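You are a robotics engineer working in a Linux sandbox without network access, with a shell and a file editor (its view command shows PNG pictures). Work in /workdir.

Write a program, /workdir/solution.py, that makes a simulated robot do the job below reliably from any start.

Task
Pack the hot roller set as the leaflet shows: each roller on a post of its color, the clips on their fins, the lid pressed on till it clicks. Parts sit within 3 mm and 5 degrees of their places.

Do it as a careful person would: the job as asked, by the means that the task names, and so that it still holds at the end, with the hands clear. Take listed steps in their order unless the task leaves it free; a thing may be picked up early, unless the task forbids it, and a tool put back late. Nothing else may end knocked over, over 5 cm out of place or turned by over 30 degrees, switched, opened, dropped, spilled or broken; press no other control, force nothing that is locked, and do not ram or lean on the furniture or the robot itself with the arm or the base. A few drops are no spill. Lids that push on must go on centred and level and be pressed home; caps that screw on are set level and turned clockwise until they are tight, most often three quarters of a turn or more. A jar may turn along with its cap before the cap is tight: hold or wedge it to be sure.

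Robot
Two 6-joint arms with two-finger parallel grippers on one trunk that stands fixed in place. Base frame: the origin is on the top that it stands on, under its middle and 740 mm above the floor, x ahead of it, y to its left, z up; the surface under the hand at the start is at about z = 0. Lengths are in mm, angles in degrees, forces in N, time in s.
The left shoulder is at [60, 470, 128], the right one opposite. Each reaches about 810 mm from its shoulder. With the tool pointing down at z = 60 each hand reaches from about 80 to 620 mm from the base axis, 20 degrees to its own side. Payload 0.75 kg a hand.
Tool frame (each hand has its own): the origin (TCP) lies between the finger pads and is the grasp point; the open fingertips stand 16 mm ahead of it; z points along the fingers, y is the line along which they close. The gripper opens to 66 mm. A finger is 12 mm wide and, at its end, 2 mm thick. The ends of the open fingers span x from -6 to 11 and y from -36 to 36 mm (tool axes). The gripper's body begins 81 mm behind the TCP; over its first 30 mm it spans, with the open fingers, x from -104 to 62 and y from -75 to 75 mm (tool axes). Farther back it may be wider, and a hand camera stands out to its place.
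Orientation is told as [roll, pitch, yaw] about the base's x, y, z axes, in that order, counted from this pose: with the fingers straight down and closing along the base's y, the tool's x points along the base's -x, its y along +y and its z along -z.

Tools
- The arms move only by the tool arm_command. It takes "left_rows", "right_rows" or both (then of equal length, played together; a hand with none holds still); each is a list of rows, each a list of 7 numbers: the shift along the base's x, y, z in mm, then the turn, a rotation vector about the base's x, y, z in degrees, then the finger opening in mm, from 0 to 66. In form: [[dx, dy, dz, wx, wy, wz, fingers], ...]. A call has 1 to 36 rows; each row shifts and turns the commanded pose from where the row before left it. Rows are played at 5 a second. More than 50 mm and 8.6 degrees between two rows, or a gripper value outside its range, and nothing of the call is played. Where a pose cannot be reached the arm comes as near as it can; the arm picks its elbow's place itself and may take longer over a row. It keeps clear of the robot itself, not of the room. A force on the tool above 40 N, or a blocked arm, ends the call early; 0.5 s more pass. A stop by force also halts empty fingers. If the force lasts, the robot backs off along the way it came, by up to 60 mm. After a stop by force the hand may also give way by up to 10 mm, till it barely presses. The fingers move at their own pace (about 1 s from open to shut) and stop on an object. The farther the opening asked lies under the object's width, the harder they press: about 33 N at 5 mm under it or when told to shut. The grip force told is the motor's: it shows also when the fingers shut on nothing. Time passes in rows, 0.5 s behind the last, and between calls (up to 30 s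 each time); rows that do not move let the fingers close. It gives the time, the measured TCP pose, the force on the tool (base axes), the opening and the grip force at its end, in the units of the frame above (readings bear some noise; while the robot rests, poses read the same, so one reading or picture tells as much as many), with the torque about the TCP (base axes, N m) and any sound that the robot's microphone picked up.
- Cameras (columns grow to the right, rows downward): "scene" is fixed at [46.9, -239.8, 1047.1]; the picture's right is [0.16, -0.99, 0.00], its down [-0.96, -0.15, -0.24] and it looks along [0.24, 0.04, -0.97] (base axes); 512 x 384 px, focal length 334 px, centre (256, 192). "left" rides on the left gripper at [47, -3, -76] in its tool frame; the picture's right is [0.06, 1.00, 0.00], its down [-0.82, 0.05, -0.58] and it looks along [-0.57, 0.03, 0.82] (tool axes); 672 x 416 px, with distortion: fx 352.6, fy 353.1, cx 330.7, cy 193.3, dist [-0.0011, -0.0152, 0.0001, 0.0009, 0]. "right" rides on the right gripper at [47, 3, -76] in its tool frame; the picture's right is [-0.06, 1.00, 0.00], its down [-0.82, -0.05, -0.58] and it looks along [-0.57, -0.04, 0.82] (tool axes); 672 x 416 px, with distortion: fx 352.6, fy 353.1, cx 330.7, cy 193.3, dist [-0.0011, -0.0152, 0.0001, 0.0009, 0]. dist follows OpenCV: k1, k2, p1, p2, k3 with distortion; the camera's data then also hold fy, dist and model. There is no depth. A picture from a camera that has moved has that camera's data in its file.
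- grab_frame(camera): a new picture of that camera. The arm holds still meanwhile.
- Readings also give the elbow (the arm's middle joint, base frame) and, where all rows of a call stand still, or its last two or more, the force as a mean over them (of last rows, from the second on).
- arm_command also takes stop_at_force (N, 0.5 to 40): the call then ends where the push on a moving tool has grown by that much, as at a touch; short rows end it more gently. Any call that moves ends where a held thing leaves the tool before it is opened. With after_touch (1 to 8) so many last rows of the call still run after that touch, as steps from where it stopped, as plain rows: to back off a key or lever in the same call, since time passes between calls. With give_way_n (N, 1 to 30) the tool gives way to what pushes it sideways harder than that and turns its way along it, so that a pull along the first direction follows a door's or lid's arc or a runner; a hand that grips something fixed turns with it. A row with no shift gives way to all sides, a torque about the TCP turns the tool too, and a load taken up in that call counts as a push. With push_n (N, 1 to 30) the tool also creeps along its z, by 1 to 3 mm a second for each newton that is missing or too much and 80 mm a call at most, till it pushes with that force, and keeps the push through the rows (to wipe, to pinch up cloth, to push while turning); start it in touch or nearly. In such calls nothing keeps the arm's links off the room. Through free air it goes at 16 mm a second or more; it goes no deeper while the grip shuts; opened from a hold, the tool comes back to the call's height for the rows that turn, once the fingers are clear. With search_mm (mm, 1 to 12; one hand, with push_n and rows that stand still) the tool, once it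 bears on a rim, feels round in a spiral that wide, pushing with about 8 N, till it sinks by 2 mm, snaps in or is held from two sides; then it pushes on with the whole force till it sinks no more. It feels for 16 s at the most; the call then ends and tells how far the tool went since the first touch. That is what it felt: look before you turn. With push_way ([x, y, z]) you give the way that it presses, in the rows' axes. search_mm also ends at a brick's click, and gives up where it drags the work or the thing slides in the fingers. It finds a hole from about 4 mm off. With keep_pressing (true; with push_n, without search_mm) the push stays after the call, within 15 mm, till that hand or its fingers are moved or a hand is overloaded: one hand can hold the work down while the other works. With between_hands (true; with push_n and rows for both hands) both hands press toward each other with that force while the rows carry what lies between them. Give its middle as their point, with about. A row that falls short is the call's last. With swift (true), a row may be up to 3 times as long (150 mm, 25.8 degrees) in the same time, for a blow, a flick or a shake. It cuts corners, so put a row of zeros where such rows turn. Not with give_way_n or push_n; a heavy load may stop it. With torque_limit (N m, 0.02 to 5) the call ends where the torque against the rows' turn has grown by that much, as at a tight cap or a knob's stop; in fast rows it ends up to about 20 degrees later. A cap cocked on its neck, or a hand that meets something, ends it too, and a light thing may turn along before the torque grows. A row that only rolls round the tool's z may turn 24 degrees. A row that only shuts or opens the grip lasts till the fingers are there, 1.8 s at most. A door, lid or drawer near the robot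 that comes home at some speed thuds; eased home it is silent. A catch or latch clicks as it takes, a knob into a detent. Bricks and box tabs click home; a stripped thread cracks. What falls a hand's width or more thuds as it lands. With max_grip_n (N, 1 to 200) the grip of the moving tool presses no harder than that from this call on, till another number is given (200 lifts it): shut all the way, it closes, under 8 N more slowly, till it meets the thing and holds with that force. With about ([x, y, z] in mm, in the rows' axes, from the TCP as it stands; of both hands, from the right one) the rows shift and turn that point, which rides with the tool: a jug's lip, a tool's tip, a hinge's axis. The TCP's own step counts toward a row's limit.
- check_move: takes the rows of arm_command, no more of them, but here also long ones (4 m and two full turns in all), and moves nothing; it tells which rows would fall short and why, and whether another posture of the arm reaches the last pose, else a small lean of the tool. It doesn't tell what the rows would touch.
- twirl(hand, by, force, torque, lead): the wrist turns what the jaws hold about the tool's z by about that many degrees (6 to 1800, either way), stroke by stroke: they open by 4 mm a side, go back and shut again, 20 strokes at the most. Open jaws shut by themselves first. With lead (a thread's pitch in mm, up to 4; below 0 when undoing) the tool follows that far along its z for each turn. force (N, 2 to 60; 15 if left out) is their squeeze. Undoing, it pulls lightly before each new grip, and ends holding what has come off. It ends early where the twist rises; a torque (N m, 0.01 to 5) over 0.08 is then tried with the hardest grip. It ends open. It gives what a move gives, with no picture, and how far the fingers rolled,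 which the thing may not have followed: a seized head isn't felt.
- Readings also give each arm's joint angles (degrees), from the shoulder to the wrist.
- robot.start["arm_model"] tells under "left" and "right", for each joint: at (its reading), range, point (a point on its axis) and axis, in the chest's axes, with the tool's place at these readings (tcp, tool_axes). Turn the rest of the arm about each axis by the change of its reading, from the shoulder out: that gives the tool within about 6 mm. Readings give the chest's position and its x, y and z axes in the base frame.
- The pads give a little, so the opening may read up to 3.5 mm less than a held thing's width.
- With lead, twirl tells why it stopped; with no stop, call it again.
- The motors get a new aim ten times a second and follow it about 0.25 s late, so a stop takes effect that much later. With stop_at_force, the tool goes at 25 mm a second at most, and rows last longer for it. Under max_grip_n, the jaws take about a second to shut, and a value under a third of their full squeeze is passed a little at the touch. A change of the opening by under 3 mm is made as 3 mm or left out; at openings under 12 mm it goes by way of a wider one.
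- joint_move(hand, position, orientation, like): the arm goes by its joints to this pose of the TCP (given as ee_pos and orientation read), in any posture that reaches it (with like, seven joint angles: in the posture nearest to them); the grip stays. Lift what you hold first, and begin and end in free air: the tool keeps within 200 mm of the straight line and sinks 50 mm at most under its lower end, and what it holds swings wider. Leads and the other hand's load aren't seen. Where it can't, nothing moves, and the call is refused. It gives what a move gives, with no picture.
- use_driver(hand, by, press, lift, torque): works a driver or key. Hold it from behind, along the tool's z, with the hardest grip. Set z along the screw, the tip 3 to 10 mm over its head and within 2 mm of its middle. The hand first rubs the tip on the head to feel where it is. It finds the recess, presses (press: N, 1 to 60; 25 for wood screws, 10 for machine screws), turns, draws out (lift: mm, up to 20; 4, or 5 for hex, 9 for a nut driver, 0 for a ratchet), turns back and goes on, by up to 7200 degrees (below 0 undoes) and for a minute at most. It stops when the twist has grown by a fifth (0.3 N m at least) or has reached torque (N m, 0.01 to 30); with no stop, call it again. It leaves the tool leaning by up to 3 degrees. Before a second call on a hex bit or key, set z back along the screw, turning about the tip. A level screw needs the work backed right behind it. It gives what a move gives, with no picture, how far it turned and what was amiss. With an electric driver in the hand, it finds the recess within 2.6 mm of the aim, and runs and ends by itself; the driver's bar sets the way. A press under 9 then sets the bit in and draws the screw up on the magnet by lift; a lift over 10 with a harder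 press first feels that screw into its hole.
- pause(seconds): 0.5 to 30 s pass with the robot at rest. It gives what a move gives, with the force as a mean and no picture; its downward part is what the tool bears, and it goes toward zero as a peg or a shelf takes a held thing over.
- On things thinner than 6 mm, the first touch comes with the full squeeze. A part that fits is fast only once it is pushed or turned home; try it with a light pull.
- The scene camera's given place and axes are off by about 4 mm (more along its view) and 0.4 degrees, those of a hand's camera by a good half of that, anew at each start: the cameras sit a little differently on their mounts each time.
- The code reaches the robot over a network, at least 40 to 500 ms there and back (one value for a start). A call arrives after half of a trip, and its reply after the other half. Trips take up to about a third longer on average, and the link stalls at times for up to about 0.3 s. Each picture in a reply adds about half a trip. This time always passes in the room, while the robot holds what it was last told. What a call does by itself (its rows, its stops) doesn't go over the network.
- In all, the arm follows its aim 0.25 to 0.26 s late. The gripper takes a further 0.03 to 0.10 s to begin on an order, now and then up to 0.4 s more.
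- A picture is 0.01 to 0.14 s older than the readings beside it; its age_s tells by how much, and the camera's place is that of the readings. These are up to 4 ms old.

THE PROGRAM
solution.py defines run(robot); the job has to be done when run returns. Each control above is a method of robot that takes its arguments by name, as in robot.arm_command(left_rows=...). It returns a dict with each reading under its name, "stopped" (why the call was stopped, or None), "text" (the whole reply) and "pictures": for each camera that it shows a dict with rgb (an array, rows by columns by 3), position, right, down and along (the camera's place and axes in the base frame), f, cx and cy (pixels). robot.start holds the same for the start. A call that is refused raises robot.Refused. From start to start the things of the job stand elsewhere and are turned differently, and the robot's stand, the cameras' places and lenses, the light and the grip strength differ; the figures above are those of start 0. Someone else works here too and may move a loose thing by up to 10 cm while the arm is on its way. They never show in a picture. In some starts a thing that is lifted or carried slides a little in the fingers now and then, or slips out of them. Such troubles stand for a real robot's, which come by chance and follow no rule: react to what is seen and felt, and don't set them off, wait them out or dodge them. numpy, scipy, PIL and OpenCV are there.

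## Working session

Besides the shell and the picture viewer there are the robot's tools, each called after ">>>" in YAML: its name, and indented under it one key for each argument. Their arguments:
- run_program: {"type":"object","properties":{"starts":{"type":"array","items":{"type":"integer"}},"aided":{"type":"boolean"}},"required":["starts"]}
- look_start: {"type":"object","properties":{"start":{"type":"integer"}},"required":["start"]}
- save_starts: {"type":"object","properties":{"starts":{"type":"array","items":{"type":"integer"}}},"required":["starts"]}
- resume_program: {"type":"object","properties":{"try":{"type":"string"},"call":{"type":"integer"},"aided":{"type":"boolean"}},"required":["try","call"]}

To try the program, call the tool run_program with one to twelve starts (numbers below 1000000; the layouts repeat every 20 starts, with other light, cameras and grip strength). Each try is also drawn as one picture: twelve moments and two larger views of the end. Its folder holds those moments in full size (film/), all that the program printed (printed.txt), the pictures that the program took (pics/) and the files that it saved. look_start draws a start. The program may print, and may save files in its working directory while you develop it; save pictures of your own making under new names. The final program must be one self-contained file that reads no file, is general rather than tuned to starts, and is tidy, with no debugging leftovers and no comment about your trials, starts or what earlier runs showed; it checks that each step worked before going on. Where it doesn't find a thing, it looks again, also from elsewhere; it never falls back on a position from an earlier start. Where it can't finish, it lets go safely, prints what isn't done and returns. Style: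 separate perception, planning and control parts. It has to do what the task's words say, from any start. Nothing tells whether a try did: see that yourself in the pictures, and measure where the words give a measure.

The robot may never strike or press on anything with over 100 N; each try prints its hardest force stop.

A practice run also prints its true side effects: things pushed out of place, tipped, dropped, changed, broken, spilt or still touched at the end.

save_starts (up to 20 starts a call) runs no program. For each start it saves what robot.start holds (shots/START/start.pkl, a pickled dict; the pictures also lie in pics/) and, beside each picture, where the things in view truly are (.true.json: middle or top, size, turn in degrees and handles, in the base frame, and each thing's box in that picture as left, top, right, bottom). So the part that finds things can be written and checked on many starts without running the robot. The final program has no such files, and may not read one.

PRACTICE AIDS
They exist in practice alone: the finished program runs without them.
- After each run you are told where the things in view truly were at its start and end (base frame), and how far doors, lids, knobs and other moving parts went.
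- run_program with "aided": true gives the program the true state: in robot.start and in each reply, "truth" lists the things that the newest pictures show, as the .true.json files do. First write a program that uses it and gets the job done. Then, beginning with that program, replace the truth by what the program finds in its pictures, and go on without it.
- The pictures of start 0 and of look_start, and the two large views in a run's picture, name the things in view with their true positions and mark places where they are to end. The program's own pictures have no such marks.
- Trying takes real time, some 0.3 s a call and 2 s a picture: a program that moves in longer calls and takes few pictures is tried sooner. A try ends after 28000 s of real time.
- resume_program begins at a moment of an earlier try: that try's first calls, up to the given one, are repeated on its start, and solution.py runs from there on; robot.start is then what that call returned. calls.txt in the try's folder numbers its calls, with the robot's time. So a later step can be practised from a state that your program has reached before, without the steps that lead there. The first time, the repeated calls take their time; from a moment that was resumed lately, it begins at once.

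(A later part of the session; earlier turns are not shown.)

```bash
cd /workdir && cat src/35_scene.py
```

```text
def nearest(thing, others, most):
    """That one of the others which lies nearest to the thing, if it is within so many mm."""
    other = min(others, key=lambda other: length(other.middle - thing.middle), default=None)
    return other if other and length(other.middle - thing.middle) < most else None


class Scene:
    """What is known of the things on the bench."""

    def __init__(self, shoulders, case):
        self.case, self.bench = Thing(CASE, case), Thing(BENCH, pose(place=[*case[:2, 3], 0]))
        self.trunk = Thing(trunk_shape(shoulders), pose())
        self.loose, self.filled = [], []
        self.hints = {shape: [] for shape in [*PARTS, LID]}         # where a thing's colour showed, but no such thing
        self.mishaps = []                                           # the tool poses at which a step went wrong

    def seated(self, slot):
        return Thing(slot.shape, self.case.pose @ pose(place=slot.place))

    def packed(self, but=None):
        """The case and what is in it."""
        return [self.case] + [self.seated(slot) for slot in self.filled if slot is not but]

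    def things(self, but=None):
        return [thing for thing in self.packed() + self.loose if thing is not but]

    def loose_of(self, shape):
        return [thing for thing in self.loose if thing.shape is shape]

    def over_case(self, place):
        return CASE.solids[1].distances(apply(inverse(self.case.pose), [place]) * [1, 1, 0] - UP)[0] < 0

    def ground(self, place):
        """The height of what lies under this place."""
        if self.over_case(place):
            return self.case.pose[2, 3]
        return BOARD_TOP * (abs(place - self.bench.pose[:3, 3])[:2] < np.array(BOARD_SIZE) / 2).all()

    def in_bounds(self, place):
        x, y, _ = place - self.bench.pose[:3, 3]
        return -380 < x < (185 if abs(y) < 280 else 240) and -560 < y < 410

    def spots(self, xs, ys):
        places = [self.bench.pose[:3, 3] + [x, y, 0] for x in xs for y in ys]
        return [place + self.ground(place) * UP for place in places]

    def shared_spots(self):
        """Places in front of the case that both hands reach."""
        return self.spots((-130, -195), np.arange(-100, 101, 25) - self.bench.pose[1, 3])

    def spare_spots(self):
        return self.spots((-110, -50, 10, 70), range(-330, -150, 40))

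    def lid_spots(self):
        return self.spots((-50, 0, 40), (265, 285, -285))

    def update(self, views):
        """Note the loose parts that the views show, and forget those that are gone."""
        for shape in PARTS:
            old = [thing for thing in self.loose_of(shape) if len(views) > 2 or not thing.studied
                   or agreement(views, thing, self.things(but=thing)).share < 0.55]
            self.loose = [thing for thing in self.loose if thing not in old]
            new, unexplained = find_parts(views, shape, self.things(), self.ground, self.in_bounds)
            self.loose = [thing for thing in self.loose if not nearest(thing, new, 18)] + new
            for thing in new if shape is not CLIP else []:
                self.orient(thing, views, nearest(thing, old, 25))
            votes = [evidence(view, shape.colour, self.things()) for view in views]
            for thing in old:
                score, voters, whole = support(views, votes, thing)
                if not nearest(thing, new, 25) and not (voters > 0.4 * whole and score < -0.4 * voters):
                    self.loose.append(thing)
            self.hints[shape] = unexplained + [place for place in self.hints[shape]
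                                               if not any(view.shows(view.project(place), 50) for view in views)]

    def orient(self, roller, views, before=None):
        """Tell a roller's cap from its foot by the views; where they are unclear, by what was thought before."""
        likely = before.pose[:3, 2] if before else 2 * UP
        if cap_evidence(views, roller, self.things(but=roller)) + 0.06 * likely @ roller.pose[:3, 2] < 0:
            roller.pose = roller.pose @ pose(about_x(180), ROLLER_HEIGHT * UP)

    def update_lid(self, views):
        """Note where the lid stands, or forget it if the views do not show it."""
        old = self.loose_of(LID)
        self.loose = [thing for thing in self.loose if thing.shape is not LID]
        for guess in [lid.pose for lid in old] + search_lid(views[0], self.in_bounds):
            fit = fit_outlines(views, [Thing(LID, guess)], self.packed(), (0.3, 0.3, 6, 10, 10, 0.5),
                               reaches=(14, 10, 8, 6, 4, 3, 2))
            if fit.share > 0.6 and fit.edges > 130:
                self.loose.append(Thing(LID, fit.motion @ guess))
                break

    def refine(self, thing, views):
        """Put a loose thing's pose right by these views. If they do not bear it out, forget it and say so."""
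        if settle(views, thing, self.things(but=thing)) < 0.55:
            self.loose.remove(thing)
            self.hints[thing.shape].insert(0, thing.middle)
            return False
        if thing.shape in ROLLERS.values():
            self.orient(thing, views, thing)
        return True

    def confirm(self, thing, view):
        """Whether a close view has the loose thing still in its place; its pose is put right by it."""
        fit = fit_outlines([view], [thing], self.things(but=thing), (0.3, 0.3, 2, 1.5, 1.5, 0.7),
                           reaches=(12, 8, 6, 4, 3, 2))
        thing.pose = fit.motion @ thing.pose
        return fit.share > 0.45 or fit.expected < 25

    def fit_case(self, view, guess, spread):
        moved = [Thing(thing.shape, guess @ inverse(self.case.pose) @ thing.pose) for thing in self.packed(but=LID_SLOT)]
        return fit_outlines([view], moved, [], spread, reaches=(12, 8, 6, 4, 3, 2, 2))

    def locate_case(self, view):
        """Whether the view shows the case; the scene follows a case that has been moved."""
        def guesses():
            yield self.case.pose
            yield align_colours(view, self.packed(but=LID_SLOT)) @ self.case.pose
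            yield search_case(view)[0]

        for guess in guesses():
            if guess is not None:
                guess = levelled(guess, BOARD_TOP + DECK_HEIGHT)
                fit = self.fit_case(view, guess, (0.1, 0.1, 1.5, 4, 4, 0.7))
                if fit.share > 0.55 and fit.edges > 130:
                    self.case.pose = fit.motion @ guess
                    return True
        return False

    def confirm_case(self, view):
        """Whether a close view has the case still in its place; its pose is put right by it."""
        fit = self.fit_case(view, self.case.pose, (0.05, 0.05, 0.3, 2, 2, 0.7))
        if fit.share > 0.45 and fit.edges > 40:
            self.case.pose = fit.motion @ self.case.pose
        return fit.share > 0.45 or fit.expected < 90

    def verdict(self, slot, view):
        """1 if the view shows the slot's thing home in its place, -1 if it shows otherwise, 0 if it cannot tell."""
        seat = self.seated(slot)
        home, high = (fit_outlines([view], [Thing(slot.shape, raised(seat.pose, height))], self.packed(but=slot),
                                   (0.5, 0.5, 1, 0.7, 0.7, 1.5), reaches=(5, 4, 3, 2, 2)) for height in (0, 4.5))
        shift, rise = (apply(fit.motion, seat.middle) - seat.middle for fit in (home, high))
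        if home.expected < 22:
            return 0
        if length(shift * [1, 1, 1.5]) > 2.5 or home.share < 0.5 or (rise[2] > -2 and high.share > home.share + 0.05):
            return -1
        return int(home.share > (0.8 if slot.shape is CLIP else 0.65))
```

```bash
cd /workdir && sed -n 275,332p src/30_perception.py; cat src/40_planning.py src/50_control.py
```

```text
        cv2.circle(best, (column, row), half, 0, -1)
    return poses


def align_colours(view, things, reach=45):
    """The small turn of the things about the camera that lays their colours best on the picture's."""
    score = np.zeros((2 * reach + 1, 2 * reach + 1), np.float32)
    for colour in HUES:
        painted = paint(view, things, colour)
        if painted.any():
            seen = np.where(view.hidden, 0.3, view.colours[colour]).astype(np.float32)
            score += cv2.matchTemplate(np.pad(seen, reach, constant_values=0.3), painted.astype(np.float32),
                                       cv2.TM_CCORR)
    shift = np.array(cv2.minMaxLoc(cv2.GaussianBlur(score, (0, 0), 2))[3]) - reach
    pixel = np.clip(view.project(things[0].middle), 0, view.size)
    rotation = turn_onto(*view.rays([pixel, pixel + shift]))
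    return pose(rotation, view.place - rotation @ view.place)


def paint(view, things, look=None):
    """The pixels that show the things, or only those of their solids that have this look."""
    canvas = np.zeros(view.hidden.shape, np.uint8)
    for thing in sorted(things, key=lambda thing: (thing.shape is not CASE, -length(thing.middle - view.place))):
        level = apply(inverse(thing.pose), view.place)[2]
        for solid in sorted(thing.shape.solids, key=lambda solid: -abs(solid.points[:, 2] - level).min()):
            corners = apply(thing.pose, solid.points)
            if view.ahead(corners).max() > 15:
                hull = cv2.convexHull(np.round(view.project(corners) * 8).astype(np.int32))
                cv2.fillConvexPoly(canvas, hull, int(look in (None, solid.look)), shift=3)
    return canvas > 0


def grown(mask, by):
    return cv2.dilate(mask.astype(np.uint8), np.ones((2 * by + 1, 2 * by + 1), np.uint8)) > 0


def evidence(view, colour, known):
    """For each pixel: up to 1 where it has the colour, -1 where it has none, 0 where it cannot tell."""
    votes = np.interp(view.tints[colour], (0.35, 0.55, 1), (-1, 0.1, 1)).astype(np.float32)
    votes[(votes < -0.3) & np.any([view.glare, *view.colours.values()], axis=0)] = -0.3
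    in_front = [thing for thing in known if thing.shape is not CASE]
    votes[view.hidden | grown(paint(view, known, colour), 4) | (paint(view, in_front, "white") & (votes < 0.8))] = 0
    return votes


def support(views, votes, thing):
    """The votes for the thing, the pixels that could vote, and about how many it covers in all."""
    total = np.zeros(3)
    for view, own in zip(views, votes):
        painted, corners = paint(view, [thing], thing.shape.colour), thing.corners
        if painted.any():
            pixels = view.project(corners).astype(np.float32)
            inside = max(paint(view, [thing]).sum(), 1) / cv2.contourArea(cv2.convexHull(pixels))
            total += own[painted].sum(), np.count_nonzero(own[painted]), painted.sum() / min(inside / 0.8, 1)
    return total


def lay_on_blob(view, votes, thing, reach):


# ==================================================================================================
# Planning
# ==================================================================================================

TRAVEL_HEIGHT = 138.0                 # of the lowest point of a hand and its load; clear of all that stands
DETOUR_COST = 6.0                     # of setting a thing down on its way, in the units of an arm's strain


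class Obstacles:
    """What a hand has to keep clear of."""

    def __init__(self, scene, but=None):
        self.cloud = np.vstack([apply(thing.pose, thing.shape.skin) for thing in [scene.trunk, *scene.things(but)]])
        self.bench, self.mishaps, self.rooms = scene.bench, scene.mishaps, {}

    def room(self, tool, opening):
        """How near the hand comes to the things, to the bench, and to where the leaflet may be."""
        key = (round(opening), *(tool[:3].round(2).ravel() + 0.0))
        if key not in self.rooms:
            hand = hand_shape(round(opening))
            cloud = apply(inverse(tool), self.cloud)
            cloud = cloud[((hand.points.min(0) - 20 < cloud) & (cloud < hand.points.max(0) + 20)).all(1)]
            corners = apply(inverse(self.bench.pose) @ tool, hand.points)
            board, leaflet = (solid.distances(corners).min() for solid in BENCH.solids)
            self.rooms[key] = (min(solid.distances(cloud).min(initial=20) for solid in hand.solids),
                               min(corners[:, 2].min(), board), leaflet)
        return self.rooms[key]

    def tightness(self, tool, width, awkward=False):
        """The cost of having the hand there, shut on a thing so wide."""
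        room = np.array(self.room(tool, width))
        if (room < ((1.5, 1, -20) if awkward else (3.5, 1.5, 3))).any():
            return np.inf
        apart = [length(np.r_[(tool - other)[:3, 3], turn_of(tool @ inverse(other))]) for other in self.mishaps]
        return ((np.maximum((14, 6, 12) - room, 0) / (5, 3, 4)) ** 2).sum() + 12 * np.exp(-np.square(apart) / 625).sum()

    def opening(self, tool, width):
        """How far the fingers may open there."""
        return width + 2 * float(np.clip(self.room(tool, width)[0] / 2, 2.5, 10))


@dataclass
class Transfer:
    """One pick and place."""
    cost: float
    arm: object
    thing: Thing
    grip: np.ndarray                  # the tool's pose in the thing's frame
    width: float
    goal: np.ndarray
    slot: Slot = None                 # None where the thing is only set down on its way


def leans(tools):
    return np.degrees(np.arccos(np.clip(-tools[..., 2, 2], -1, 1)))


def effort(arm, tools, lowest):
    """The cost of these tool poses, and of lifting from them a thing whose lowest point is so high."""
    above = tools.copy()
    above[..., 2, 3] += TRAVEL_HEIGHT - lowest
    return np.maximum(arm.kinematics.strain(tools), arm.kinematics.strain(above)) + (leans(tools) / 30) ** 2


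def grips_on(thing, awkward=False):
    """The tool poses, in the thing's frame, that take it with the jaws about level, and their holds."""
    grips, holds = [], []
    up = thing.pose[2, :3]
    for hold in thing.shape.awkward_holds if awkward else thing.shape.holds:
        if abs(up @ hold.across) < (0.75 if awkward or thing.shape not in ROLLERS.values() else 0.2):
            down = unit(hold.across * (up @ hold.across) - up)
            for lean in range(-45, 61, 15 if awkward else 5):
                axes = np.column_stack([np.cross(hold.across, down), hold.across, down]) @ about_y(-lean)
                for short in (0, 4, 7):
                    grips.append(pose(axes, hold.point - axes @ (PAD + short * UP)))
                    holds.append(Hold(hold.point, hold.across, hold.width, hold.cost + short / 3))
    return np.array(grips), holds


def plan_transfer(thing, goals, arms, obstacles, onward=0.0, most_lean=90.0, awkward=False):
    """The easiest way for one hand to take the thing to one of the goals, or None.

    onward is the cost of what remains to be done from each goal.
    """
    grips, holds = grips_on(thing, awkward)
    if not holds or not goals:
        return None
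    picks, places = thing.pose @ grips, np.array(goals)[:, None] @ grips
    costs = np.array([0.5 * effort(arm, picks, thing.lowest) + [hold.cost for hold in holds] + np.reshape(onward, (-1, 1))
                      + effort(arm, places, Thing(thing.shape, goals[0]).lowest) for arm in arms])
    costs[:, leans(places) > most_lean] = np.inf
    picking = lru_cache(maxsize=None)(lambda k: obstacles.tightness(picks[k], holds[k].width, awkward))
    best, enough = None, len(obstacles.rooms) + (1500 if awkward else 120)
    for index in np.argsort(costs, axis=None):
        a, g, k = np.unravel_index(index, costs.shape)
        cost, limit = costs[a, g, k], best.cost if best else np.inf
        if cost >= limit or (best and len(obstacles.rooms) > enough):
            break
        cost += picking(k)
        if cost < limit:
            cost += obstacles.tightness(places[g, k], holds[k].width)
        if cost < limit:
            best = Transfer(cost, arms[a], thing, grips[k], holds[k].width, goals[g])
    return best


def plan_placing(arm, goals, obstacles):
    """Which of the goals the held thing is easiest put at, as it sits in the hand; None if none will do."""
    def cost(goal):
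        tool = arm.putting(goal)
        strain = effort(arm, tool, Thing(arm.load.shape, goal).lowest)
        if strain == np.inf:
            return strain
        return strain + obstacles.tightness(tool, arm.load_width) + length(turn_of(tool @ inverse(arm.tool))) / 30
    best = min(goals, key=cost, default=None)
    return best if goals and cost(best) < np.inf else None


def slot_goals(case, slot):
    """The poses in which a thing fills the slot."""
    step = 15 if slot.shape in ROLLERS.values() else 180
    return [case.pose @ pose(about_z(yaw), slot.place) for yaw in range(0, 360, step)]


def room_at(spot, shape, others):
    """The gap that a thing of this shape leaves around itself there, however it is turned."""
    return min(np.linalg.norm((apply(other.pose, other.shape.skin) - spot)[:, :2], axis=1).min()
               for other in others) - shape.radius


def free_spots(thing, spots, others, count):
    """The spots nearest to the thing that have most room around them."""
    def crowding(spot):
        room = room_at(spot, thing.shape, others)
        return np.inf if room < 8 else max(55 - room, 0) + 0.05 * length(spot - thing.middle)
    ranked = sorted((crowding(spot), k) for k, spot in enumerate(spots))
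    return [spots[k] for cost, k in ranked[:count] if cost < np.inf]


def resting_goals(shape, spots, rests):
    return [resting(shape, about_z(yaw) @ rest, spot).pose for spot in spots for rest in rests for yaw in range(0, 360, 30)]


def plan_step(thing, slot, scene, arms):
    """The next transfer that brings the thing nearer to its slot, or None.

    If no hand can well take it straight there, it is stood upright where both hands reach it. If
    that is hard too, it is first laid down so that it is easy, or else just moved into the clear.
    """
    shape, others, obstacles = thing.shape, scene.things(but=thing), Obstacles(scene, but=thing)
    direct = plan_transfer(thing, slot_goals(scene.case, slot), arms, obstacles, most_lean=slot.lean)
    if direct:
        direct.slot = slot
    waiting = thing.tilt < 30 and min(length((spot - thing.middle)[:2]) for spot in scene.shared_spots()) < 25
    if direct and (direct.cost < DETOUR_COST or waiting or shape is LID):
        return direct
    if shape is LID:
        return plan_clearing(thing, scene, arms)
    upright, *lying, _ = (rest for rest, _ in shape.rests)
    shared, spare = free_spots(thing, scene.shared_spots(), others, 3), free_spots(thing, scene.spare_spots(), others, 5)
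    standing = resting_goals(shape, shared if thing.tilt < 30 else shared + spare, [upright])
    best = cheapest(direct if thing.tilt < 30 else None, plan_transfer(thing, standing, arms, obstacles, DETOUR_COST))
    if thing.tilt > 30 and (not best or best.cost > 3 * DETOUR_COST):
        laid = [plan_transfer(Thing(shape, goal), standing, arms, obstacles, 2 * DETOUR_COST)
                for goal in resting_goals(shape, spare[:1], lying)]
        laid = list(filter(None, laid))
        best = cheapest(best, plan_transfer(thing, [each.thing.pose for each in laid], arms, obstacles,
                                            [each.cost for each in laid]))
    return best or plan_clearing(thing, scene, arms)


def plan_clearing(thing, scene, arms):
    """Any way to take the thing and to set it down where there is room, however it then lies; or None."""
    spots = scene.lid_spots() if thing.shape is LID else scene.shared_spots() + scene.spare_spots()
    spots = [spot for spot in spots if length((spot - thing.middle)[:2]) > 40]
    goals = resting_goals(thing.shape, free_spots(thing, spots, scene.things(but=thing), 3),
                          [rest for rest, _ in thing.shape.rests])
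    return plan_transfer(thing, goals, arms, Obstacles(scene, but=thing), 4 * DETOUR_COST, awkward=thing.shape is not LID)


def cheapest(*transfers):
    return min(filter(None, transfers), key=lambda transfer: transfer.cost, default=None)


def lowest_point(tool, load=None):
    lowest = apply(tool, hand_shape(FULL_OPENING).points)[:, 2].min()
    return min(lowest, Thing(load.shape, tool @ load.pose).lowest) if load else lowest


def lifted(tool, load=None, height=TRAVEL_HEIGHT):
    return raised(tool, max(height - lowest_point(tool, load), 0))


def backed(tool, height):
    """The pose so much higher up, reached without moving the jaws sideways."""
    way = UP - tool[2, 1] * tool[:3, 1]
    return shifted(tool, height * way / way[2])


def centred(held, grip):
    """The pose that a thing takes in the tool's frame once the jaws have squared and centred it."""
    point = apply(grip, PAD)
    squared = pose(turn_onto(held[:3, :3] @ grip[:3, 1], [0, 1, 0]) @ held[:3, :3])
    return shifted(squared, apply(held, point) * [1, 0, 1] - apply(squared, point))


def plan_view(arm, point, distance, obstacles, swing=0, lean=10):
    """A tool pose whose camera looks at the point from about so far, or None.

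    swing is the wished angle between the line of sight and the line from the shoulder.
    """
    radial = heading(point - arm.kinematics.shoulder)
    choices = [(s, l) for s in range(-90, 91, 15) for l in range(-30, 56, 5)]
    axes = [tool_axes(radial + s, l) for s, l in choices]
    tools = np.array([lifted(pose(each, point - each @ (CAMERA + distance * SIGHT))) for each in axes])
    costs = 0.5 * arm.kinematics.strain(tools) + [((s - swing) / 20) ** 2 + ((l - lean) / 10) ** 2 for s, l in choices]
    for k in np.argsort(costs):
        if costs[k] < np.inf and min(obstacles.room(tools[k], FULL_OPENING)) > 15:
            return tools[k]
    return None


def plan_angle(arm, thing):
    """The swing and lean of a first look at the thing; a lying roller is looked at along its axis, to see an end."""
    if thing.shape in ROLLERS.values() and 45 < thing.tilt < 135:
        return wrap(2 * (heading(thing.pose[:3, 2]) - heading(thing.middle - arm.kinematics.shoulder))) / 2, 25
    return 0, 5


def plan_close_view(arm, axes, point, obstacles):
    """The nearest pose with these axes from which the hand's camera sees the point, well clear of everything."""
    for distance in range(170, 290, 10):
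        tool = pose(axes, point - axes @ (CAMERA + distance * CLOSE_SIGHT))
        if min(obstacles.room(raised(tool, -15), FULL_OPENING)) > 12 and effort(arm, tool, lowest_point(tool)) < 30:
            return tool
    return plan_view(arm, point, 220, obstacles, 30, -10)


def plan_hover(arm, goal, point):
    """A tool pose on the load's way to its goal, high up, from where the camera sees the point past the load."""
    hover = raised(lifted(arm.putting(goal), arm.load), 10)
    sight, camera = hover[:3, :3] @ CLOSE_SIGHT, apply(hover, CAMERA)
    aim = camera + sight * (point[2] - camera[2]) / min(sight[2], -0.6)
    tools = (arm.kinematics.drawn_in(shifted(hover, (point - aim) * [share, share, 0])) for share in (1, 0.75, 0.5, 0.25))
    return next((tool for tool in tools if arm.kinematics.strain(tool) < np.inf), hover)


def plan_path(kinematics, start, goal, load):
    """Poses that lead up from the start, across at a safe height, and down to the goal."""
    first, last = (kinematics.drawn_in(lifted(end, load)) for end in (start, goal))
    ends = kinematics.joints(np.array([first, last]))
    hump = min(length(last[:3, 3] - first[:3, 3]) / 12, 25)
    across = [lifted(kinematics.forward(ends[0] + share * (ends[1] - ends[0])), load,
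                     TRAVEL_HEIGHT + hump * np.sin(np.pi * share)) for share in np.linspace(0, 1, 21)[1:-1]]
    return [first, *map(kinematics.drawn_in, across), last, goal]


def pace(path, shift, spin):
    """Poses along the path, at most so many mm and degrees apart, starting and ending gently."""
    legs = [max(length(b[:3, 3] - a[:3, 3]) / shift, length(turn_of(b[:3, :3] @ a[:3, :3].T)) / spin, 1e-6)
            for a, b in zip(path, path[1:])]
    ends, count = np.r_[0, np.cumsum(legs)], 1
    while True:
        steps = np.minimum(1, 0.4 * np.minimum(np.arange(count) + 1, 0.8 * (count - np.arange(count))))
        if steps.sum() >= ends[-1]:
            break
        count += 1
    marks = np.interp(np.cumsum(steps) * ends[-1] / steps.sum(), ends, np.arange(len(path)))
    return [between(path[k], path[k + 1], mark - k) for mark in marks for k in [min(int(mark), len(path) - 2)]]


# ==================================================================================================
# Control
# ==================================================================================================

class Setback(Exception):
    """A step that did not work, and can be tried anew."""


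class NotFound(Setback):
    """A search that found nothing to take."""


def softness(joints):
    """How far the arm's weight bends each joint, and how far friction lets it trail its command."""
    upper, fore = np.sin(np.radians(np.cumsum(joints[1:3])))
    weight = upper + 0.7 * fore
    return (np.array([0, 1.1 * weight, 0.44 * fore, 0, 0, 0]),
            np.array([0.16, 0.39 + 0.67 * abs(weight), 0.42, 0.1, 0.24, 0.18]))


def rows_along(commands, opening):
    """The rows that lead through these poses, none of them too long."""
    rows = []
    for first, last in zip(commands, commands[1:]):
        shift, spin = (last - first)[:3, 3], turn_of(last[:3, :3] @ first[:3, :3].T)
        count = int(max(length(shift) / 49, length(spin) / 8.4)) + 1
        rows += [[*(np.r_[shift, spin] / count).round(4).tolist(), float(opening)]] * count
    return rows


class Arm:
    """One arm. Poses given to it and told by it are true ones, by its calibration.

    Every move starts from the last reading, so that going to the same goal again makes up for what
    was missing.
    """

    def __init__(self, robot, side):
        self.robot, self.side = robot, side
        self.kinematics = Kinematics(robot.start["arm_model"][side], np.array(robot.start["chest position"]))
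        self.calibration, self.balance = Calibration(self.kinematics), np.ones(3)
        self.lead, self.opening = np.zeros(6), FULL_OPENING         # lead: of each joint's command over the joint
        self.load, self.load_width = None, 0.0                      # the thing held, posed in the tool's frame
        self.rest = pose(POINTING_DOWN, [*self.kinematics.shoulder[:2] + [240, 0], 260])
        self.clicked = False
        self.note(robot.start)
        self.mount = inverse(self.read) @ View(robot.start["pictures"][side]).camera

    def note(self, reply):
        axes = Rotation.from_euler("xyz", reply[f"{self.side}_orientation"], degrees=True).as_matrix()
        self.read = pose(axes @ POINTING_DOWN, reply[f"{self.side}_ee_pos"])
        self.width, self.elbow = reply[f"{self.side}_width"], reply[f"{self.side}_joint angles"][3]
        self.listen(reply)

    def listen(self, reply):
        self.clicked |= any(word in str(reply.get("heard")) for word in ("snap", "click"))

    @property
    def tool(self):
        return self.calibration.true_pose(self.read)

    @property
    def fingers(self):
        return Thing(fingers_shape(round(self.width)), self.tool)

    @property
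    def carried(self):
        return Thing(self.load.shape, self.tool @ self.load.pose)

    @property
    def holding(self):
        return self.load is not None and self.width > 6

    def putting(self, goal):
        """The tool's pose that has the held thing at the goal."""
        return goal @ inverse(self.load.pose)

    def look(self):
        reply = self.robot.grab_frame(camera=self.side)
        self.listen(reply)
        view = View(reply["pictures"][self.side], self.balance)
        self.read = view.camera @ inverse(self.mount)
        view.camera = self.calibration.camera(self.kinematics.joints(self.read), self.mount)
        hidden = paint(view, [self.fingers])
        if self.load:
            hidden |= paint(view, [self.carried], "dark" if self.load.shape is LID else None)
        view.hidden = grown(hidden, 6)
        return view

    def send(self, rows, **options):
        """Play the rows. Gives why they were stopped, or None."""
        for start in range(0, len(rows), 36):
            reply = self.robot.arm_command(**{f"{self.side}_rows": rows[start:start + 36]}, **options)
            self.note(reply)
            if self.load and (not self.holding or "left the tool" in str(reply["stopped"])):
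                raise Setback(f"the {self.load.shape.name} slipped out of the hand")
            if reply["stopped"]:
                return reply["stopped"]
        return None

    def follow(self, goals, shift, spin, opening=None, **options):
        """Go through these poses, leading each joint by its sag and slack. Gives why it was stopped, or None."""
        self.opening = self.opening if opening is None else min(opening, FULL_OPENING)
        path = pace([self.read, *map(self.calibration.read_pose, goals)], shift, spin)
        joints, commands = self.kinematics.joints(np.array([self.read, *path])), []
        steps = np.diff(joints, axis=0, prepend=joints[:1])
        for now, step in zip(joints, steps):
            sag, slack = softness(now)
            self.lead = np.clip(self.lead + 12 * step, -slack, slack)
            commands.append(self.kinematics.forward(now - sag + self.lead))
        stopped = self.send(rows_along(commands, self.opening), **options)
        reached = self.kinematics.joints(self.read)
        _, slack = softness(reached)
        pulled = (steps * (reached - joints[0]) >= 0).all(0) & (abs(reached - joints[0]) > 0.5)
        self.lead = np.clip(0 if stopped else self.lead + ~pulled * (joints[-1] - reached), -slack, slack)
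        return stopped

    def go(self, *goals, opening=None, shift=25, spin=6):
        """Go through these poses in straight lines."""
        stopped = self.follow(goals, shift, spin, opening)
        if stopped or length(self.miss(goals[-1], PAD)) > 35:
            raise Setback(f"the {self.side} arm was {stopped or 'not able to get there'}")

    def travel(self, goal, opening=None):
        """Go there over the top of everything."""
        self.unbend()
        self.go(*plan_path(self.kinematics, self.tool, goal, self.load), opening=opening, shift=42, spin=7.5)

    def unbend(self):
        """Bring an arm that is all but stretched to rest by its joints, so that its elbow stays up."""
        if self.elbow < 30 and not self.load:
            with suppress(self.robot.Refused):
                self.note(self.robot.joint_move(hand=self.side, position=self.rest[:3, 3].tolist(),
                                                orientation=[0, 0, 0], like=[0, -20, 0, 105, 0, 95, 0]))

    def feel(self, goal, force=9, shift=5):
        """Go slowly toward the goal till something pushes back with this force. Tells whether it did."""
        return bool(self.follow([goal], shift, 2, stop_at_force=force))

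    def miss(self, goal, point):
        """How far this point of the tool's frame is from where the goal has it."""
        return apply(goal, point) - apply(self.tool, point)

    def grip(self, opening):
        self.opening = min(opening, FULL_OPENING)
        self.send([[0, 0, 0, 0, 0, 0, float(self.opening)]] * 2)
```

```bash
cd /workdir && cat src/60_job.py; cat hook.py dev_drop.py light.py
```

```text
# ==================================================================================================
# The job
# ==================================================================================================

CALIBRATION_LOOKS = ((-40, 15, 290), (0, 0, 230), (35, 25, 260), (0, 30, 370), (0, 35, 230), (25, 5, 220))
NEAR_PLACES = ((-150, -60), (20, -200), (20, -340), (-150, -250))
FAR_PLACES = ((-60, -470), (100, -450), (120, -150), (0, 0), (-280, -200), (-280, -40), (-280, 120), (-150, 250),
              (100, 130), (0, 400))
LID_PLACES = ((0, 260), (-100, 260), (0, 380), (0, 130), (0, 0), (-140, 100), (0, -200))
STUDY_LOOKS = ((0, -20), (-60, 10), (60, 10))
NUDGES = ((0, 0), (0, 0), (2, 0), (-2, 0), (0, 2), (0, -2))


class Job:
    def __init__(self, robot):
        self.left, self.right = self.arms = Arm(robot, "left"), Arm(robot, "right")
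        self.shoulders = [arm.kinematics.shoulder for arm in self.arms]
        self.scene, self.active = None, None
        self.troubles = []            # the places where a thing could not be taken

    # ---- Looking ---------------------------------------------------------------------------------

    def other(self, arm):
        return self.left if arm is self.right else self.right

    def nearer_arm(self, point):
        return self.left if point[1] > 40 else self.right

    def obstacles(self, but=None):
        return Obstacles(self.scene, but)

    def park(self, arm):
        arm.travel(pose(arm.tool[:3, :3], arm.rest[:3, 3]) if arm.load else arm.rest)

    def use(self, arm):
        """Give the bench to this arm."""
        if arm is not self.active:
            self.park(self.other(arm))
            self.active = arm

    def look_at(self, arm, point, distance, swing=0, lean=10):
        tool = plan_view(arm, point, distance, self.obstacles(), swing, lean)
        if tool is None:
            raise Setback(f"the {arm.side} hand cannot look there")
        self.use(arm)
        arm.travel(tool, FULL_OPENING)
        return arm.look()

    def look_over(self, x, y, distance):
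        """Look down at this place, given from the middle of the board, with the hand of its side."""
        point = self.scene.bench.pose[:3, 3] + [x, y, 35]
        return self.look_at(self.nearer_arm(point), point, distance, 0, 0)

    def find_case(self):
        for arm, y in ((self.left, 60), (self.right, -60), (self.left, 220), (self.right, -220)):
            self.scene = Scene(self.shoulders, pose(place=[360, y, BOARD_TOP + DECK_HEIGHT]))
            case, share = search_case(self.look_at(arm, self.scene.case.middle, 380))
            if share > 0.25:
                self.scene = Scene(self.shoulders, case)
                return
        raise Setback("the case is nowhere to be seen")

    def calibrate(self):
        """Look at the case from several postures of each arm, to learn how their readings are off."""
        sightings = []
        for arm, way in ((self.left, -1), (self.right, 1)):
            for swing, lean, distance in CALIBRATION_LOOKS:
                view = self.look_at(arm, self.scene.case.middle + 20 * UP, distance, way * swing, lean)
                case, fit = sight_case(view, self.scene.case.pose)
                if fit.share > 0.6 and fit.edges > 250:
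                    arm.balance = arm.balance * white_balance(view, case)
                    sightings.append(sighting(arm.calibration, arm.kinematics.joints(arm.read), arm.mount,
                                              view, case.pose, fit))
            if sum(seen.calibration is arm.calibration for seen in sightings) < 4:
                raise Setback(f"the {arm.side} camera does not show the case well")
        case, misfits = calibrate(sightings, self.scene.case.pose)
        self.scene = Scene(self.shoulders, case)
        if (misfits > 4).sum() > 1:
            raise Setback("the views of the case do not agree")

    def refind_case(self, arm):
        """Look for a case that has been moved."""
        for distance, swing in ((330, 0), (400, 25), (400, -25)):
            if self.scene.locate_case(self.look_at(arm, self.scene.case.middle, distance, swing)):
                return
        raise Setback("the case is nowhere to be seen")

    def seek(self, shape):
        """Look at one place after another where such a thing may be; yields after each.

        Where there is a hint of one, that place is studied first, from three sides.
        """
        places, studied = list(LID_PLACES if shape is LID else NEAR_PLACES + FAR_PLACES), []
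        while places:
            hints = self.scene.hints[shape]
            if hints and len(studied) < 5:
                place = hints.pop(0)
                if any(length(place - other) < 50 for other in studied):
                    continue
                studied.append(place)
                self.update(shape, [self.look_at(self.nearer_arm(place), place, 180 + 1.5 * shape.radius, *angle)
                                    for angle in STUDY_LOOKS])
            else:
                self.update(shape, [self.look_over(*places.pop(0), 370)])
            yield

    def update(self, shape, views):
        (self.scene.update_lid if shape is LID else self.scene.update)(views)

    def survey(self):
        """Get to know the case, the arms' errors, the parts and the lid."""
        for last in (False, False, True):
            try:
                self.find_case()
                self.calibrate()
                break
            except Setback:
                if last:
                    raise
        for x, y in NEAR_PLACES:
            self.scene.update([self.look_over(x, y, 380)])
        any(self.scene.loose_of(LID) for _ in self.seek(LID))

    # ---- Taking ----------------------------------------------------------------------------------

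    @contextmanager
    def trying(self, tool):
        """If the step in which the tool goes to this pose fails, shun the pose from then on."""
        try:
            yield
        except Setback:
            self.scene.mishaps.append(tool)
            raise

    def trouble_with(self, thing):
        return sum(length(thing.middle - place) < 30 for place in self.troubles)

    def choose(self, slot):
        """The next step toward filling the slot.

        A thing that lies loose in the case comes first, and one that has given trouble last.
        """
        scene = self.scene

        def rank(plan):
            return (plan.cost + 3 * (plan.slot is None) + 10 * self.trouble_with(plan.thing)
                    - 100 * scene.over_case(plan.thing.middle))

        def best():
            plans = (plan_step(thing, slot, scene, self.arms) for thing in scene.loose_of(slot.shape))
            return min(filter(None, plans), key=rank, default=None)

        plan = best()
        if not plan or self.trouble_with(plan.thing):
            doubtful = [plan.thing] if plan else scene.loose_of(slot.shape)
            scene.hints[slot.shape][:0] = [thing.middle for thing in doubtful]
            for _ in self.seek(slot.shape):
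                plan = best()
                if plan and self.trouble_with(plan.thing) != 3:
                    break
        if not plan:
            raise NotFound(f"no {slot.shape.name} is within reach")
        return plan

    def inspect(self, plan, slot):
        """Look at the thing from afar and from close by, and plan again by what is seen."""
        arm, scene = plan.arm, self.scene
        views = [self.look_at(arm, plan.thing.middle, 200 + slot.shape.radius, *plan_angle(arm, plan.thing))]
        for close in (False, True):
            if close:
                arm.travel(plan_close_view((plan.thing.pose @ plan.grip)[:3, :3], plan.thing.middle, self.obstacles()))
                views.append(arm.look())
            self.update(slot.shape, views)
            thing = nearest(plan.thing, scene.loose_of(slot.shape), 20 if close else 60)
            if not thing or not scene.refine(thing, views):
                raise Setback(f"the {slot.shape.name} is no longer where it was")
            plan = plan_step(thing, slot, scene, [arm])
            if not plan:
                raise Setback(f"the {slot.shape.name} cannot be taken as it lies")
        return plan

    def pick(self, plan):
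        arm, thing = plan.arm, plan.thing
        tool = thing.pose @ plan.grip
        around = [other.highest for other in self.scene.things() if length(other.middle - thing.middle) < 90]
        clear = max(around) + 12 - lowest_point(tool)
        if length((arm.tool - tool)[:2, 3]) > 130 or length(turn_of(tool @ inverse(arm.tool))) > 25:
            arm.travel(lifted(tool))
        opening = self.obstacles(thing).opening(tool, plan.width)
        arm.go(backed(tool, clear + 25), backed(tool, clear + 8), opening=opening, shift=35)
        if not self.scene.confirm(thing, arm.look()):
            raise Setback(f"the {thing.shape.name} is no longer where it was")
        tool = thing.pose @ plan.grip
        arm.go(backed(tool, clear))
        for height in (8, 0, 0, 0):
            if length(arm.miss(tool, PAD) * [1, 1, 0.5]) > 1.7 and arm.feel(backed(tool, height)):
                break
        if length(arm.miss(tool, PAD)) > 7:
            arm.go(backed(arm.tool, clear))
            raise Setback(f"something is in the way of taking the {thing.shape.name}")
        arm.load_width = plan.width
        arm.grip(0)
        if abs(arm.width - plan.width + 2) > 5:
            raise Setback(f"the fingers missed the {thing.shape.name}")
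        arm.load = Thing(thing.shape, centred(inverse(arm.tool) @ thing.pose, plan.grip))
        self.scene.loose.remove(thing)

    def take(self, slot):
        """Take up a thing for the slot. Gives the plan for it."""
        plan = self.choose(slot)
        try:
            plan = self.inspect(plan, slot)
            with self.trying(plan.thing.pose @ plan.grip):
                self.pick(plan)
        except Setback:
            self.troubles.append(plan.thing.middle)
            raise
        return plan

    def measure_load(self, arm):
        """See how the thing sits in the hand. Gives the view."""
        view = arm.look()
        seen, share = fit_held(view, arm.carried, arm.fingers, self.scene.packed())
        arm.load.pose = inverse(arm.tool) @ seen
        if share < 0.3:
            raise Setback(f"the {arm.load.shape.name} does not show well in the hand")
        return view

    # ---- Putting ---------------------------------------------------------------------------------

    def release(self, arm):
        """Open the fingers as far as there is room, and draw them up."""
        arm.load, opening = None, self.obstacles().opening(arm.tool, max(arm.load_width, arm.width))
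        arm.grip(opening)
        arm.go(raised(arm.tool, np.clip(TRAVEL_HEIGHT + 15 - lowest_point(arm.tool), 20, 50)), shift=20)

    def seat(self, arm, slot, goal):
        """Lower the held thing into its slot and press it home; where it catches, try again a little aside."""
        scene, local = self.scene, inverse(self.scene.case.pose) @ goal

        def tool_at(level, nudge=(0, 0)):
            return arm.putting(scene.case.pose @ shifted(local, [*nudge, level]))

        def height():
            return (inverse(scene.case.pose) @ arm.carried.pose - local)[2, 3]

        def press(nudge):
            for force in slot.forces:
                before = height()
                arm.feel(tool_at(-10 - 1.6 * force, nudge), force, 4)
                if arm.clicked if slot is LID_SLOT else height() < 2.5 or before - height() < 1.5:
                    break
            return arm.clicked if slot is LID_SLOT else height() < 5.5

        top, arm.clicked = max(TRAVEL_HEIGHT - goal[2, 3], slot.entry + 40), False
        for nudge in NUDGES:
            arm.go(tool_at(top + 8), tool_at(top - 8), shift=35)
            arm.feel(tool_at(slot.entry + 24, nudge))
            if not scene.confirm_case(self.measure_load(arm)):
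                raise Setback("the case is no longer where it was")
            for step in (15, 8, 5):
                aim = tool_at(slot.entry + step, nudge)
                if step > 5 or length(arm.miss(aim, arm.load.pose[:3, 3])[:2]) > 1:
                    arm.feel(aim)
            if press(nudge):
                return
            print(slot.name, "caught", round(height(), 1))
            arm.go(raised(arm.tool, slot.entry + 15 - height()))
        raise Setback(f"the {slot.shape.name} does not go home")

    def insert(self, arm, slot, goal):
        """Put the held thing in its slot."""
        scene = self.scene
        arm.travel(plan_hover(arm, goal, scene.case.middle))
        if not scene.locate_case(self.measure_load(arm)):
            self.refind_case(self.other(arm))
            self.use(arm)
        goal = plan_placing(arm, slot_goals(scene.case, slot), self.obstacles())
        if goal is None:
            raise Setback(f"the {slot.shape.name} cannot be put in as it sits in the hand")
        with self.trying(arm.putting(goal)):
            arm.travel(lifted(arm.putting(goal), arm.load, TRAVEL_HEIGHT + 8))
            self.seat(arm, slot, goal)
        self.release(arm)
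        scene.filled.append(slot)
        if slot is not LID_SLOT:
            self.check([slot], self.right if slot.shape is CLIP else arm)

    def check(self, slots, arm, least=1):
        """Look whether these things sit in their slots; those with too few votes for it count as loose again."""
        scene = self.scene
        middle = np.mean([scene.seated(slot).middle for slot in slots], axis=0)
        votes = dict.fromkeys(slots, 0)
        for swing in (25, -10, -40, 5) if arm is self.right else (-25, 10, 40, -5):
            view = self.look_at(arm, middle, 190 + slots[0].shape.radius + 3 * len(slots), swing, 18)
            if scene.locate_case(view):
                votes = {slot: votes[slot] + scene.verdict(slot, view) for slot in slots}
                slots = [slot for slot in slots if votes[slot] < 1]
            if not slots:
                break
            print("doubt", [(slot.name, votes[slot]) for slot in slots])
        slots = [slot for slot in slots if votes[slot] < least]
        if not slots:
            return
        scene.filled = [slot for slot in scene.filled if slot not in slots]
        scene.loose += [scene.seated(slot) for slot in slots]
        self.update(slots[0].shape, [view])
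        raise Setback(f"the {slots[0].shape.name} does not sit right")

    def set_down(self, arm, goal):
        """Set the held thing down on the bench."""
        scene, thing = self.scene, Thing(arm.load.shape, goal)
        with self.trying(arm.putting(goal)):
            arm.travel(plan_hover(arm, goal, thing.middle))
            scene.update([self.measure_load(arm)])
            if room_at(thing.middle, thing.shape, scene.things()) < 0:
                raise Setback(f"the place for the {thing.shape.name} is taken")
            arm.travel(arm.putting(raised(goal, 75)))
            arm.go(arm.putting(raised(goal, 30)))
            self.measure_load(arm)
            arm.feel(arm.putting(raised(goal, 12)))
            arm.feel(arm.putting(raised(goal, -12)), 5, 3)
        self.release(arm)
        scene.loose.append(thing)

    def find_fallen(self, arm, fallen):
        """Look where a thing that has slipped out of the hand has come to lie."""
        scene, shape = self.scene, fallen.shape
        count = len(scene.loose_of(shape))
        self.update(shape, [self.look_at(arm, np.r_[fallen.middle[:2], 30], 380, 0, 0)])
        if len(scene.loose_of(shape)) <= count:
            any(len(scene.loose_of(shape)) > count for _ in self.seek(shape))

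    def free_hand(self):
        """After a setback: set down what a hand still holds, or look where it has fallen."""
        scene = self.scene
        for arm in self.arms:
            if arm.holding:
                shape = arm.load.shape
                self.use(arm)
                arm.go(lifted(arm.tool, arm.load))
                spots = scene.lid_spots() if shape is LID else scene.shared_spots() + scene.spare_spots()
                spots = free_spots(arm.carried, spots, scene.things(), 12)
                goals = (plan_placing(arm, resting_goals(shape, spots, [rest]), self.obstacles()) for rest, _ in shape.rests)
                goal = next((goal for goal in goals if goal is not None), None)
                if goal is None:
                    raise Setback(f"there is no room to set the {shape.name} down")
                self.set_down(arm, goal)
            elif not arm.opening:
                fallen = arm.load and arm.carried
                self.release(arm)
                if fallen:
                    self.find_fallen(arm, fallen)

    def fill(self, slot):
        """Get a thing of the right kind into the slot, in as many steps and tries as it takes."""
        searches = 0
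        for _ in range(12):
            try:
                self.free_hand()
                if slot in self.scene.filled:
                    return
                plan = self.take(slot)
                if plan.slot:
                    self.insert(plan.arm, slot, plan.goal)
                else:
                    self.set_down(plan.arm, plan.goal)
            except Setback as setback:
                print(f"{slot.name}: {setback}")
                searches += isinstance(setback, NotFound)
                if searches == 2:
                    return

    def missing(self, slots):
        return [slot for slot in slots if not self.scene or slot not in self.scene.filled]

    def do(self):
        self.survey()
        for _ in range(3):
            for slot in self.missing(SLOTS):
                self.fill(slot)
            if self.missing(SLOTS):
                return
            try:
                self.check(SLOTS, self.right, 0)
            except Setback as setback:
                print(f"On a last look, {setback}")
            else:
                return self.fill(LID_SLOT)

    def let_go(self, arm):
        """Lower what the hand still holds onto whatever lies under it."""
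        if arm.holding:
            arm.feel(raised(arm.tool, -arm.carried.lowest - 10), 5)
            self.release(arm)

    def finish(self):
        """Let go of everything, take the hands away and tell what is not done."""
        for step in (self.free_hand, *(partial(each, arm) for arm in self.arms for each in (self.let_go, self.park))):
            try:
                step()
            except (Setback, self.left.robot.Refused) as reason:
                print(reason)
        missing = self.missing(SLOTS + [LID_SLOT])
        print("Not in place: " + ", ".join(slot.name for slot in missing) if missing else "The set is packed and shut.")


def run(robot):
    job = Job(robot)
    try:
        job.do()
    except (Setback, robot.Refused) as reason:
        print(f"Cannot go on: {reason}")
    job.finish()


# ---- development hook (not part of the final program) ----
import pickle, time, traceback


class Recorder:
    def __init__(self, robot):
        self.robot, self.start, self.n, self.Refused, self.t = robot, robot.start, 0, robot.Refused, 0.0
        self.file = open("log.pkl", "wb")
        self.keep(robot.start)

    def keep(self, entry):
        pickle.dump(entry, self.file)
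        self.file.flush()

    def __getattr__(self, name):
        def call(**args):
            self.n += 1
            try:
                reply = getattr(self.robot, name)(**args)
            except self.robot.Refused as e:
                self.keep((name, args, {"refused": str(e)}))
                raise
            kept = dict(reply)
            kept["pictures"] = {c: dict(p, rgb=cv2.imencode(".png", p["rgb"])[1]) for c, p in reply.get("pictures", {}).items()}
            self.keep((name, args, kept))
            self.t = reply.get("time", self.t)
            return reply
        return call


_run, _print, _rec = run, print, []


def print(*a):
    _print(*(["#%d" % _rec[0].n] if _rec else []), *a, flush=True)


def run(robot):
    rec = Recorder(robot)
    _rec.append(rec)
    try:
        DEV(rec) if "DEV" in globals() else _run(rec)
    except Exception:
        print(traceback.format_exc()[-700:])
    finally:
        print("t", rec.t, "cpu", round(time.process_time()))


def DEV(robot, chance=0.3, lid=1.0):
    """the job, with things let fall on the way now and then"""
    rng = np.random.default_rng(int(abs(robot.start["right_ee_pos"][0]) * 10))
    armed, done = [False], set()
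    send, insert = Arm.send, Job.insert

    def my_insert(job, arm, slot, goal):
        armed[0] = slot.name not in done and rng.random() < (lid if slot is LID_SLOT else chance)
        done.add(slot.name)
        return insert(job, arm, slot, goal)

    def my_send(arm, rows, **options):
        if armed[0] and arm.load and len(rows) <= 30:
            armed[0] = False
            k = max(2, int(len(rows) * min(1, rng.uniform(0.35, 1.2))))
            rest = (rows[k:] + [[0] * 7] * 2)[:2]
            arm.note(robot.arm_command(**{f"{arm.side}_rows": rows[:k] + [r[:6] + [min(arm.width + 20, 66)] for r in rest] + [[0] * 6 + [min(arm.width + 20, 66)]]}))
            print("DROP", arm.load.shape.name, arm.carried.middle.round())
            return send(arm, [[0] * 7] * 2)
        return send(arm, rows, **options)

    Arm.send, Job.insert = my_send, my_insert
    _run(robot)
"""Light(run): the calibrated pictures and the calls of a try, without replaying it all"""
exec(open('/workdir/dev.py').read())
import os
class End(BaseException): pass
class Light:
    def __init__(s,run):
        s.run=run; s.start,s.log=load_log(run); s.C={}
        class R: start=s.start; Refused=End
        s.job=Job(R()); s.arm={a.side:a for a in s.job.arms}; f=f'/tmp/l_{run}.pkl'; m=f'/workdir/runs/{run}/meta.pkl'; s.meta=[]
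        if os.path.exists(m):
            fh=open(m,'rb')
            while True:
                try: s.meta.append(pickle.load(fh))
                except Exception: break
            d=s.meta[-1]; cal,s.case=d['cal'],[x for x in s.meta if x['calibrated']][0]['case'] if d['calibrated'] else d['case']
        else:
            if not os.path.exists(f): s.calibrate(f)
            cal,s.case=pickle.load(open(f,'rb'))
        for h,(v,b) in cal.items(): s.arm[h].calibration.values=v; s.arm[h].balance=b
    def calibrate(s,f):
        G={}; exec(compile(open(f'/workdir/runs/{s.run}/solution.py').read(),'sol','exec'),G); k=[0]
        class Fake:
            start=s.start; Refused=End
            def __getattr__(_,name):
                def call(**a):
                    n,args,r=s.log[k[0]]; k[0]+=1; assert n==name
                    return dict(r,pictures={c:dict(p,rgb=cv2.imdecode(p['rgb'],1)) for c,p in r['pictures'].items()})
                return call
        j=G['Job'](Fake())
        try: j.find_case(); j.calibrate()
        except Exception as e: print(e)
        pickle.dump(({a.side:(a.calibration.values,a.balance) for a in j.arms},j.scene.case.pose),open(f,'wb'))
    def looks(s,a=0,b=9999): return [k+1 for k,e in enumerate(s.log) if e[0]=='grab_frame' and a<=k+1<=b]
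    def view(s,k):
        if k not in s.C:
            n,a,r=s.log[k-1]; arm=s.arm[a['camera']]; arm.note([e[2] for e in s.log[:k] if e[0]!='grab_frame' and 'refused' not in e[2]][-1])
            arm.robot.grab_frame=lambda camera:dict(r,pictures={c:dict(p,rgb=cv2.imdecode(p['rgb'],1)) for c,p in r['pictures'].items()})
            s.C[k]=v=arm.look(); v.k=k; v.tool=arm.tool; v.side=arm.side
        return s.C[k]
    def scene(s,filled=0,k=None):
        sc=s.job.scene=Scene(s.job.shoulders,s.case.copy()); sc.filled=SLOTS[:filled] if isinstance(filled,int) else [SLOTS[i] for i in filled]
        if k:
            d=[x for x in s.meta if x['k']<=k][-1]; sc.case.pose=d['case'].copy(); sc.loose=[Thing(shape_named(n),p.copy(),l) for n,p,l in d['loose']]; sc.filled=[x for x in SLOTS+[LID_SLOT] if x.name in d['filled']]
        return sc
    def calls(s,a,b):
        for k in range(a,b+1):
            n,args,r=s.log[k-1]
            if n=='grab_frame': print(k,'look',args['camera']); continue
            h='left' if 'left_rows' in args or args.get('hand')=='left' else 'right'; arm=s.arm[h]
            if 'refused' in r: print(k,r); continue
            arm.note(r); print(k,h[0],len(args.get(h+'_rows',[])),'tcp',arm.tool[:3,3].round(),'lean',round(float(leans(arm.tool))),'q',arm.kinematics.joints(arm.read).round().astype(int),'w',r[h+'_width'],(r['stopped'] or '')[:50],[f'{x}: {r[x]}'[:150] for x in r if 'reach' in x])
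    def show(s,ks,things=(),scale=.5,cols=4):
        ims=[]
        for k in ks:
            im=np.ascontiguousarray(overlay(s.view(k),list(things))[::-1,::-1,::-1]); im=cv2.resize(im,None,fx=scale,fy=scale,interpolation=cv2.INTER_AREA); cv2.putText(im,str(k),(5,18),0,.55,(0,255,0),2); ims.append(im)
        if cols: grid(ims,cols)
        return ims
def told(sc): return [(t.shape.name,t.middle.round().astype(int).tolist(),round(t.tilt),round(heading(t.pose[:3,2]))) + (('L',) if t.studied else ()) for t in sc.loose],{s.name:np.round(h).astype(int).tolist() for s,h in sc.hints.items() if h}
```

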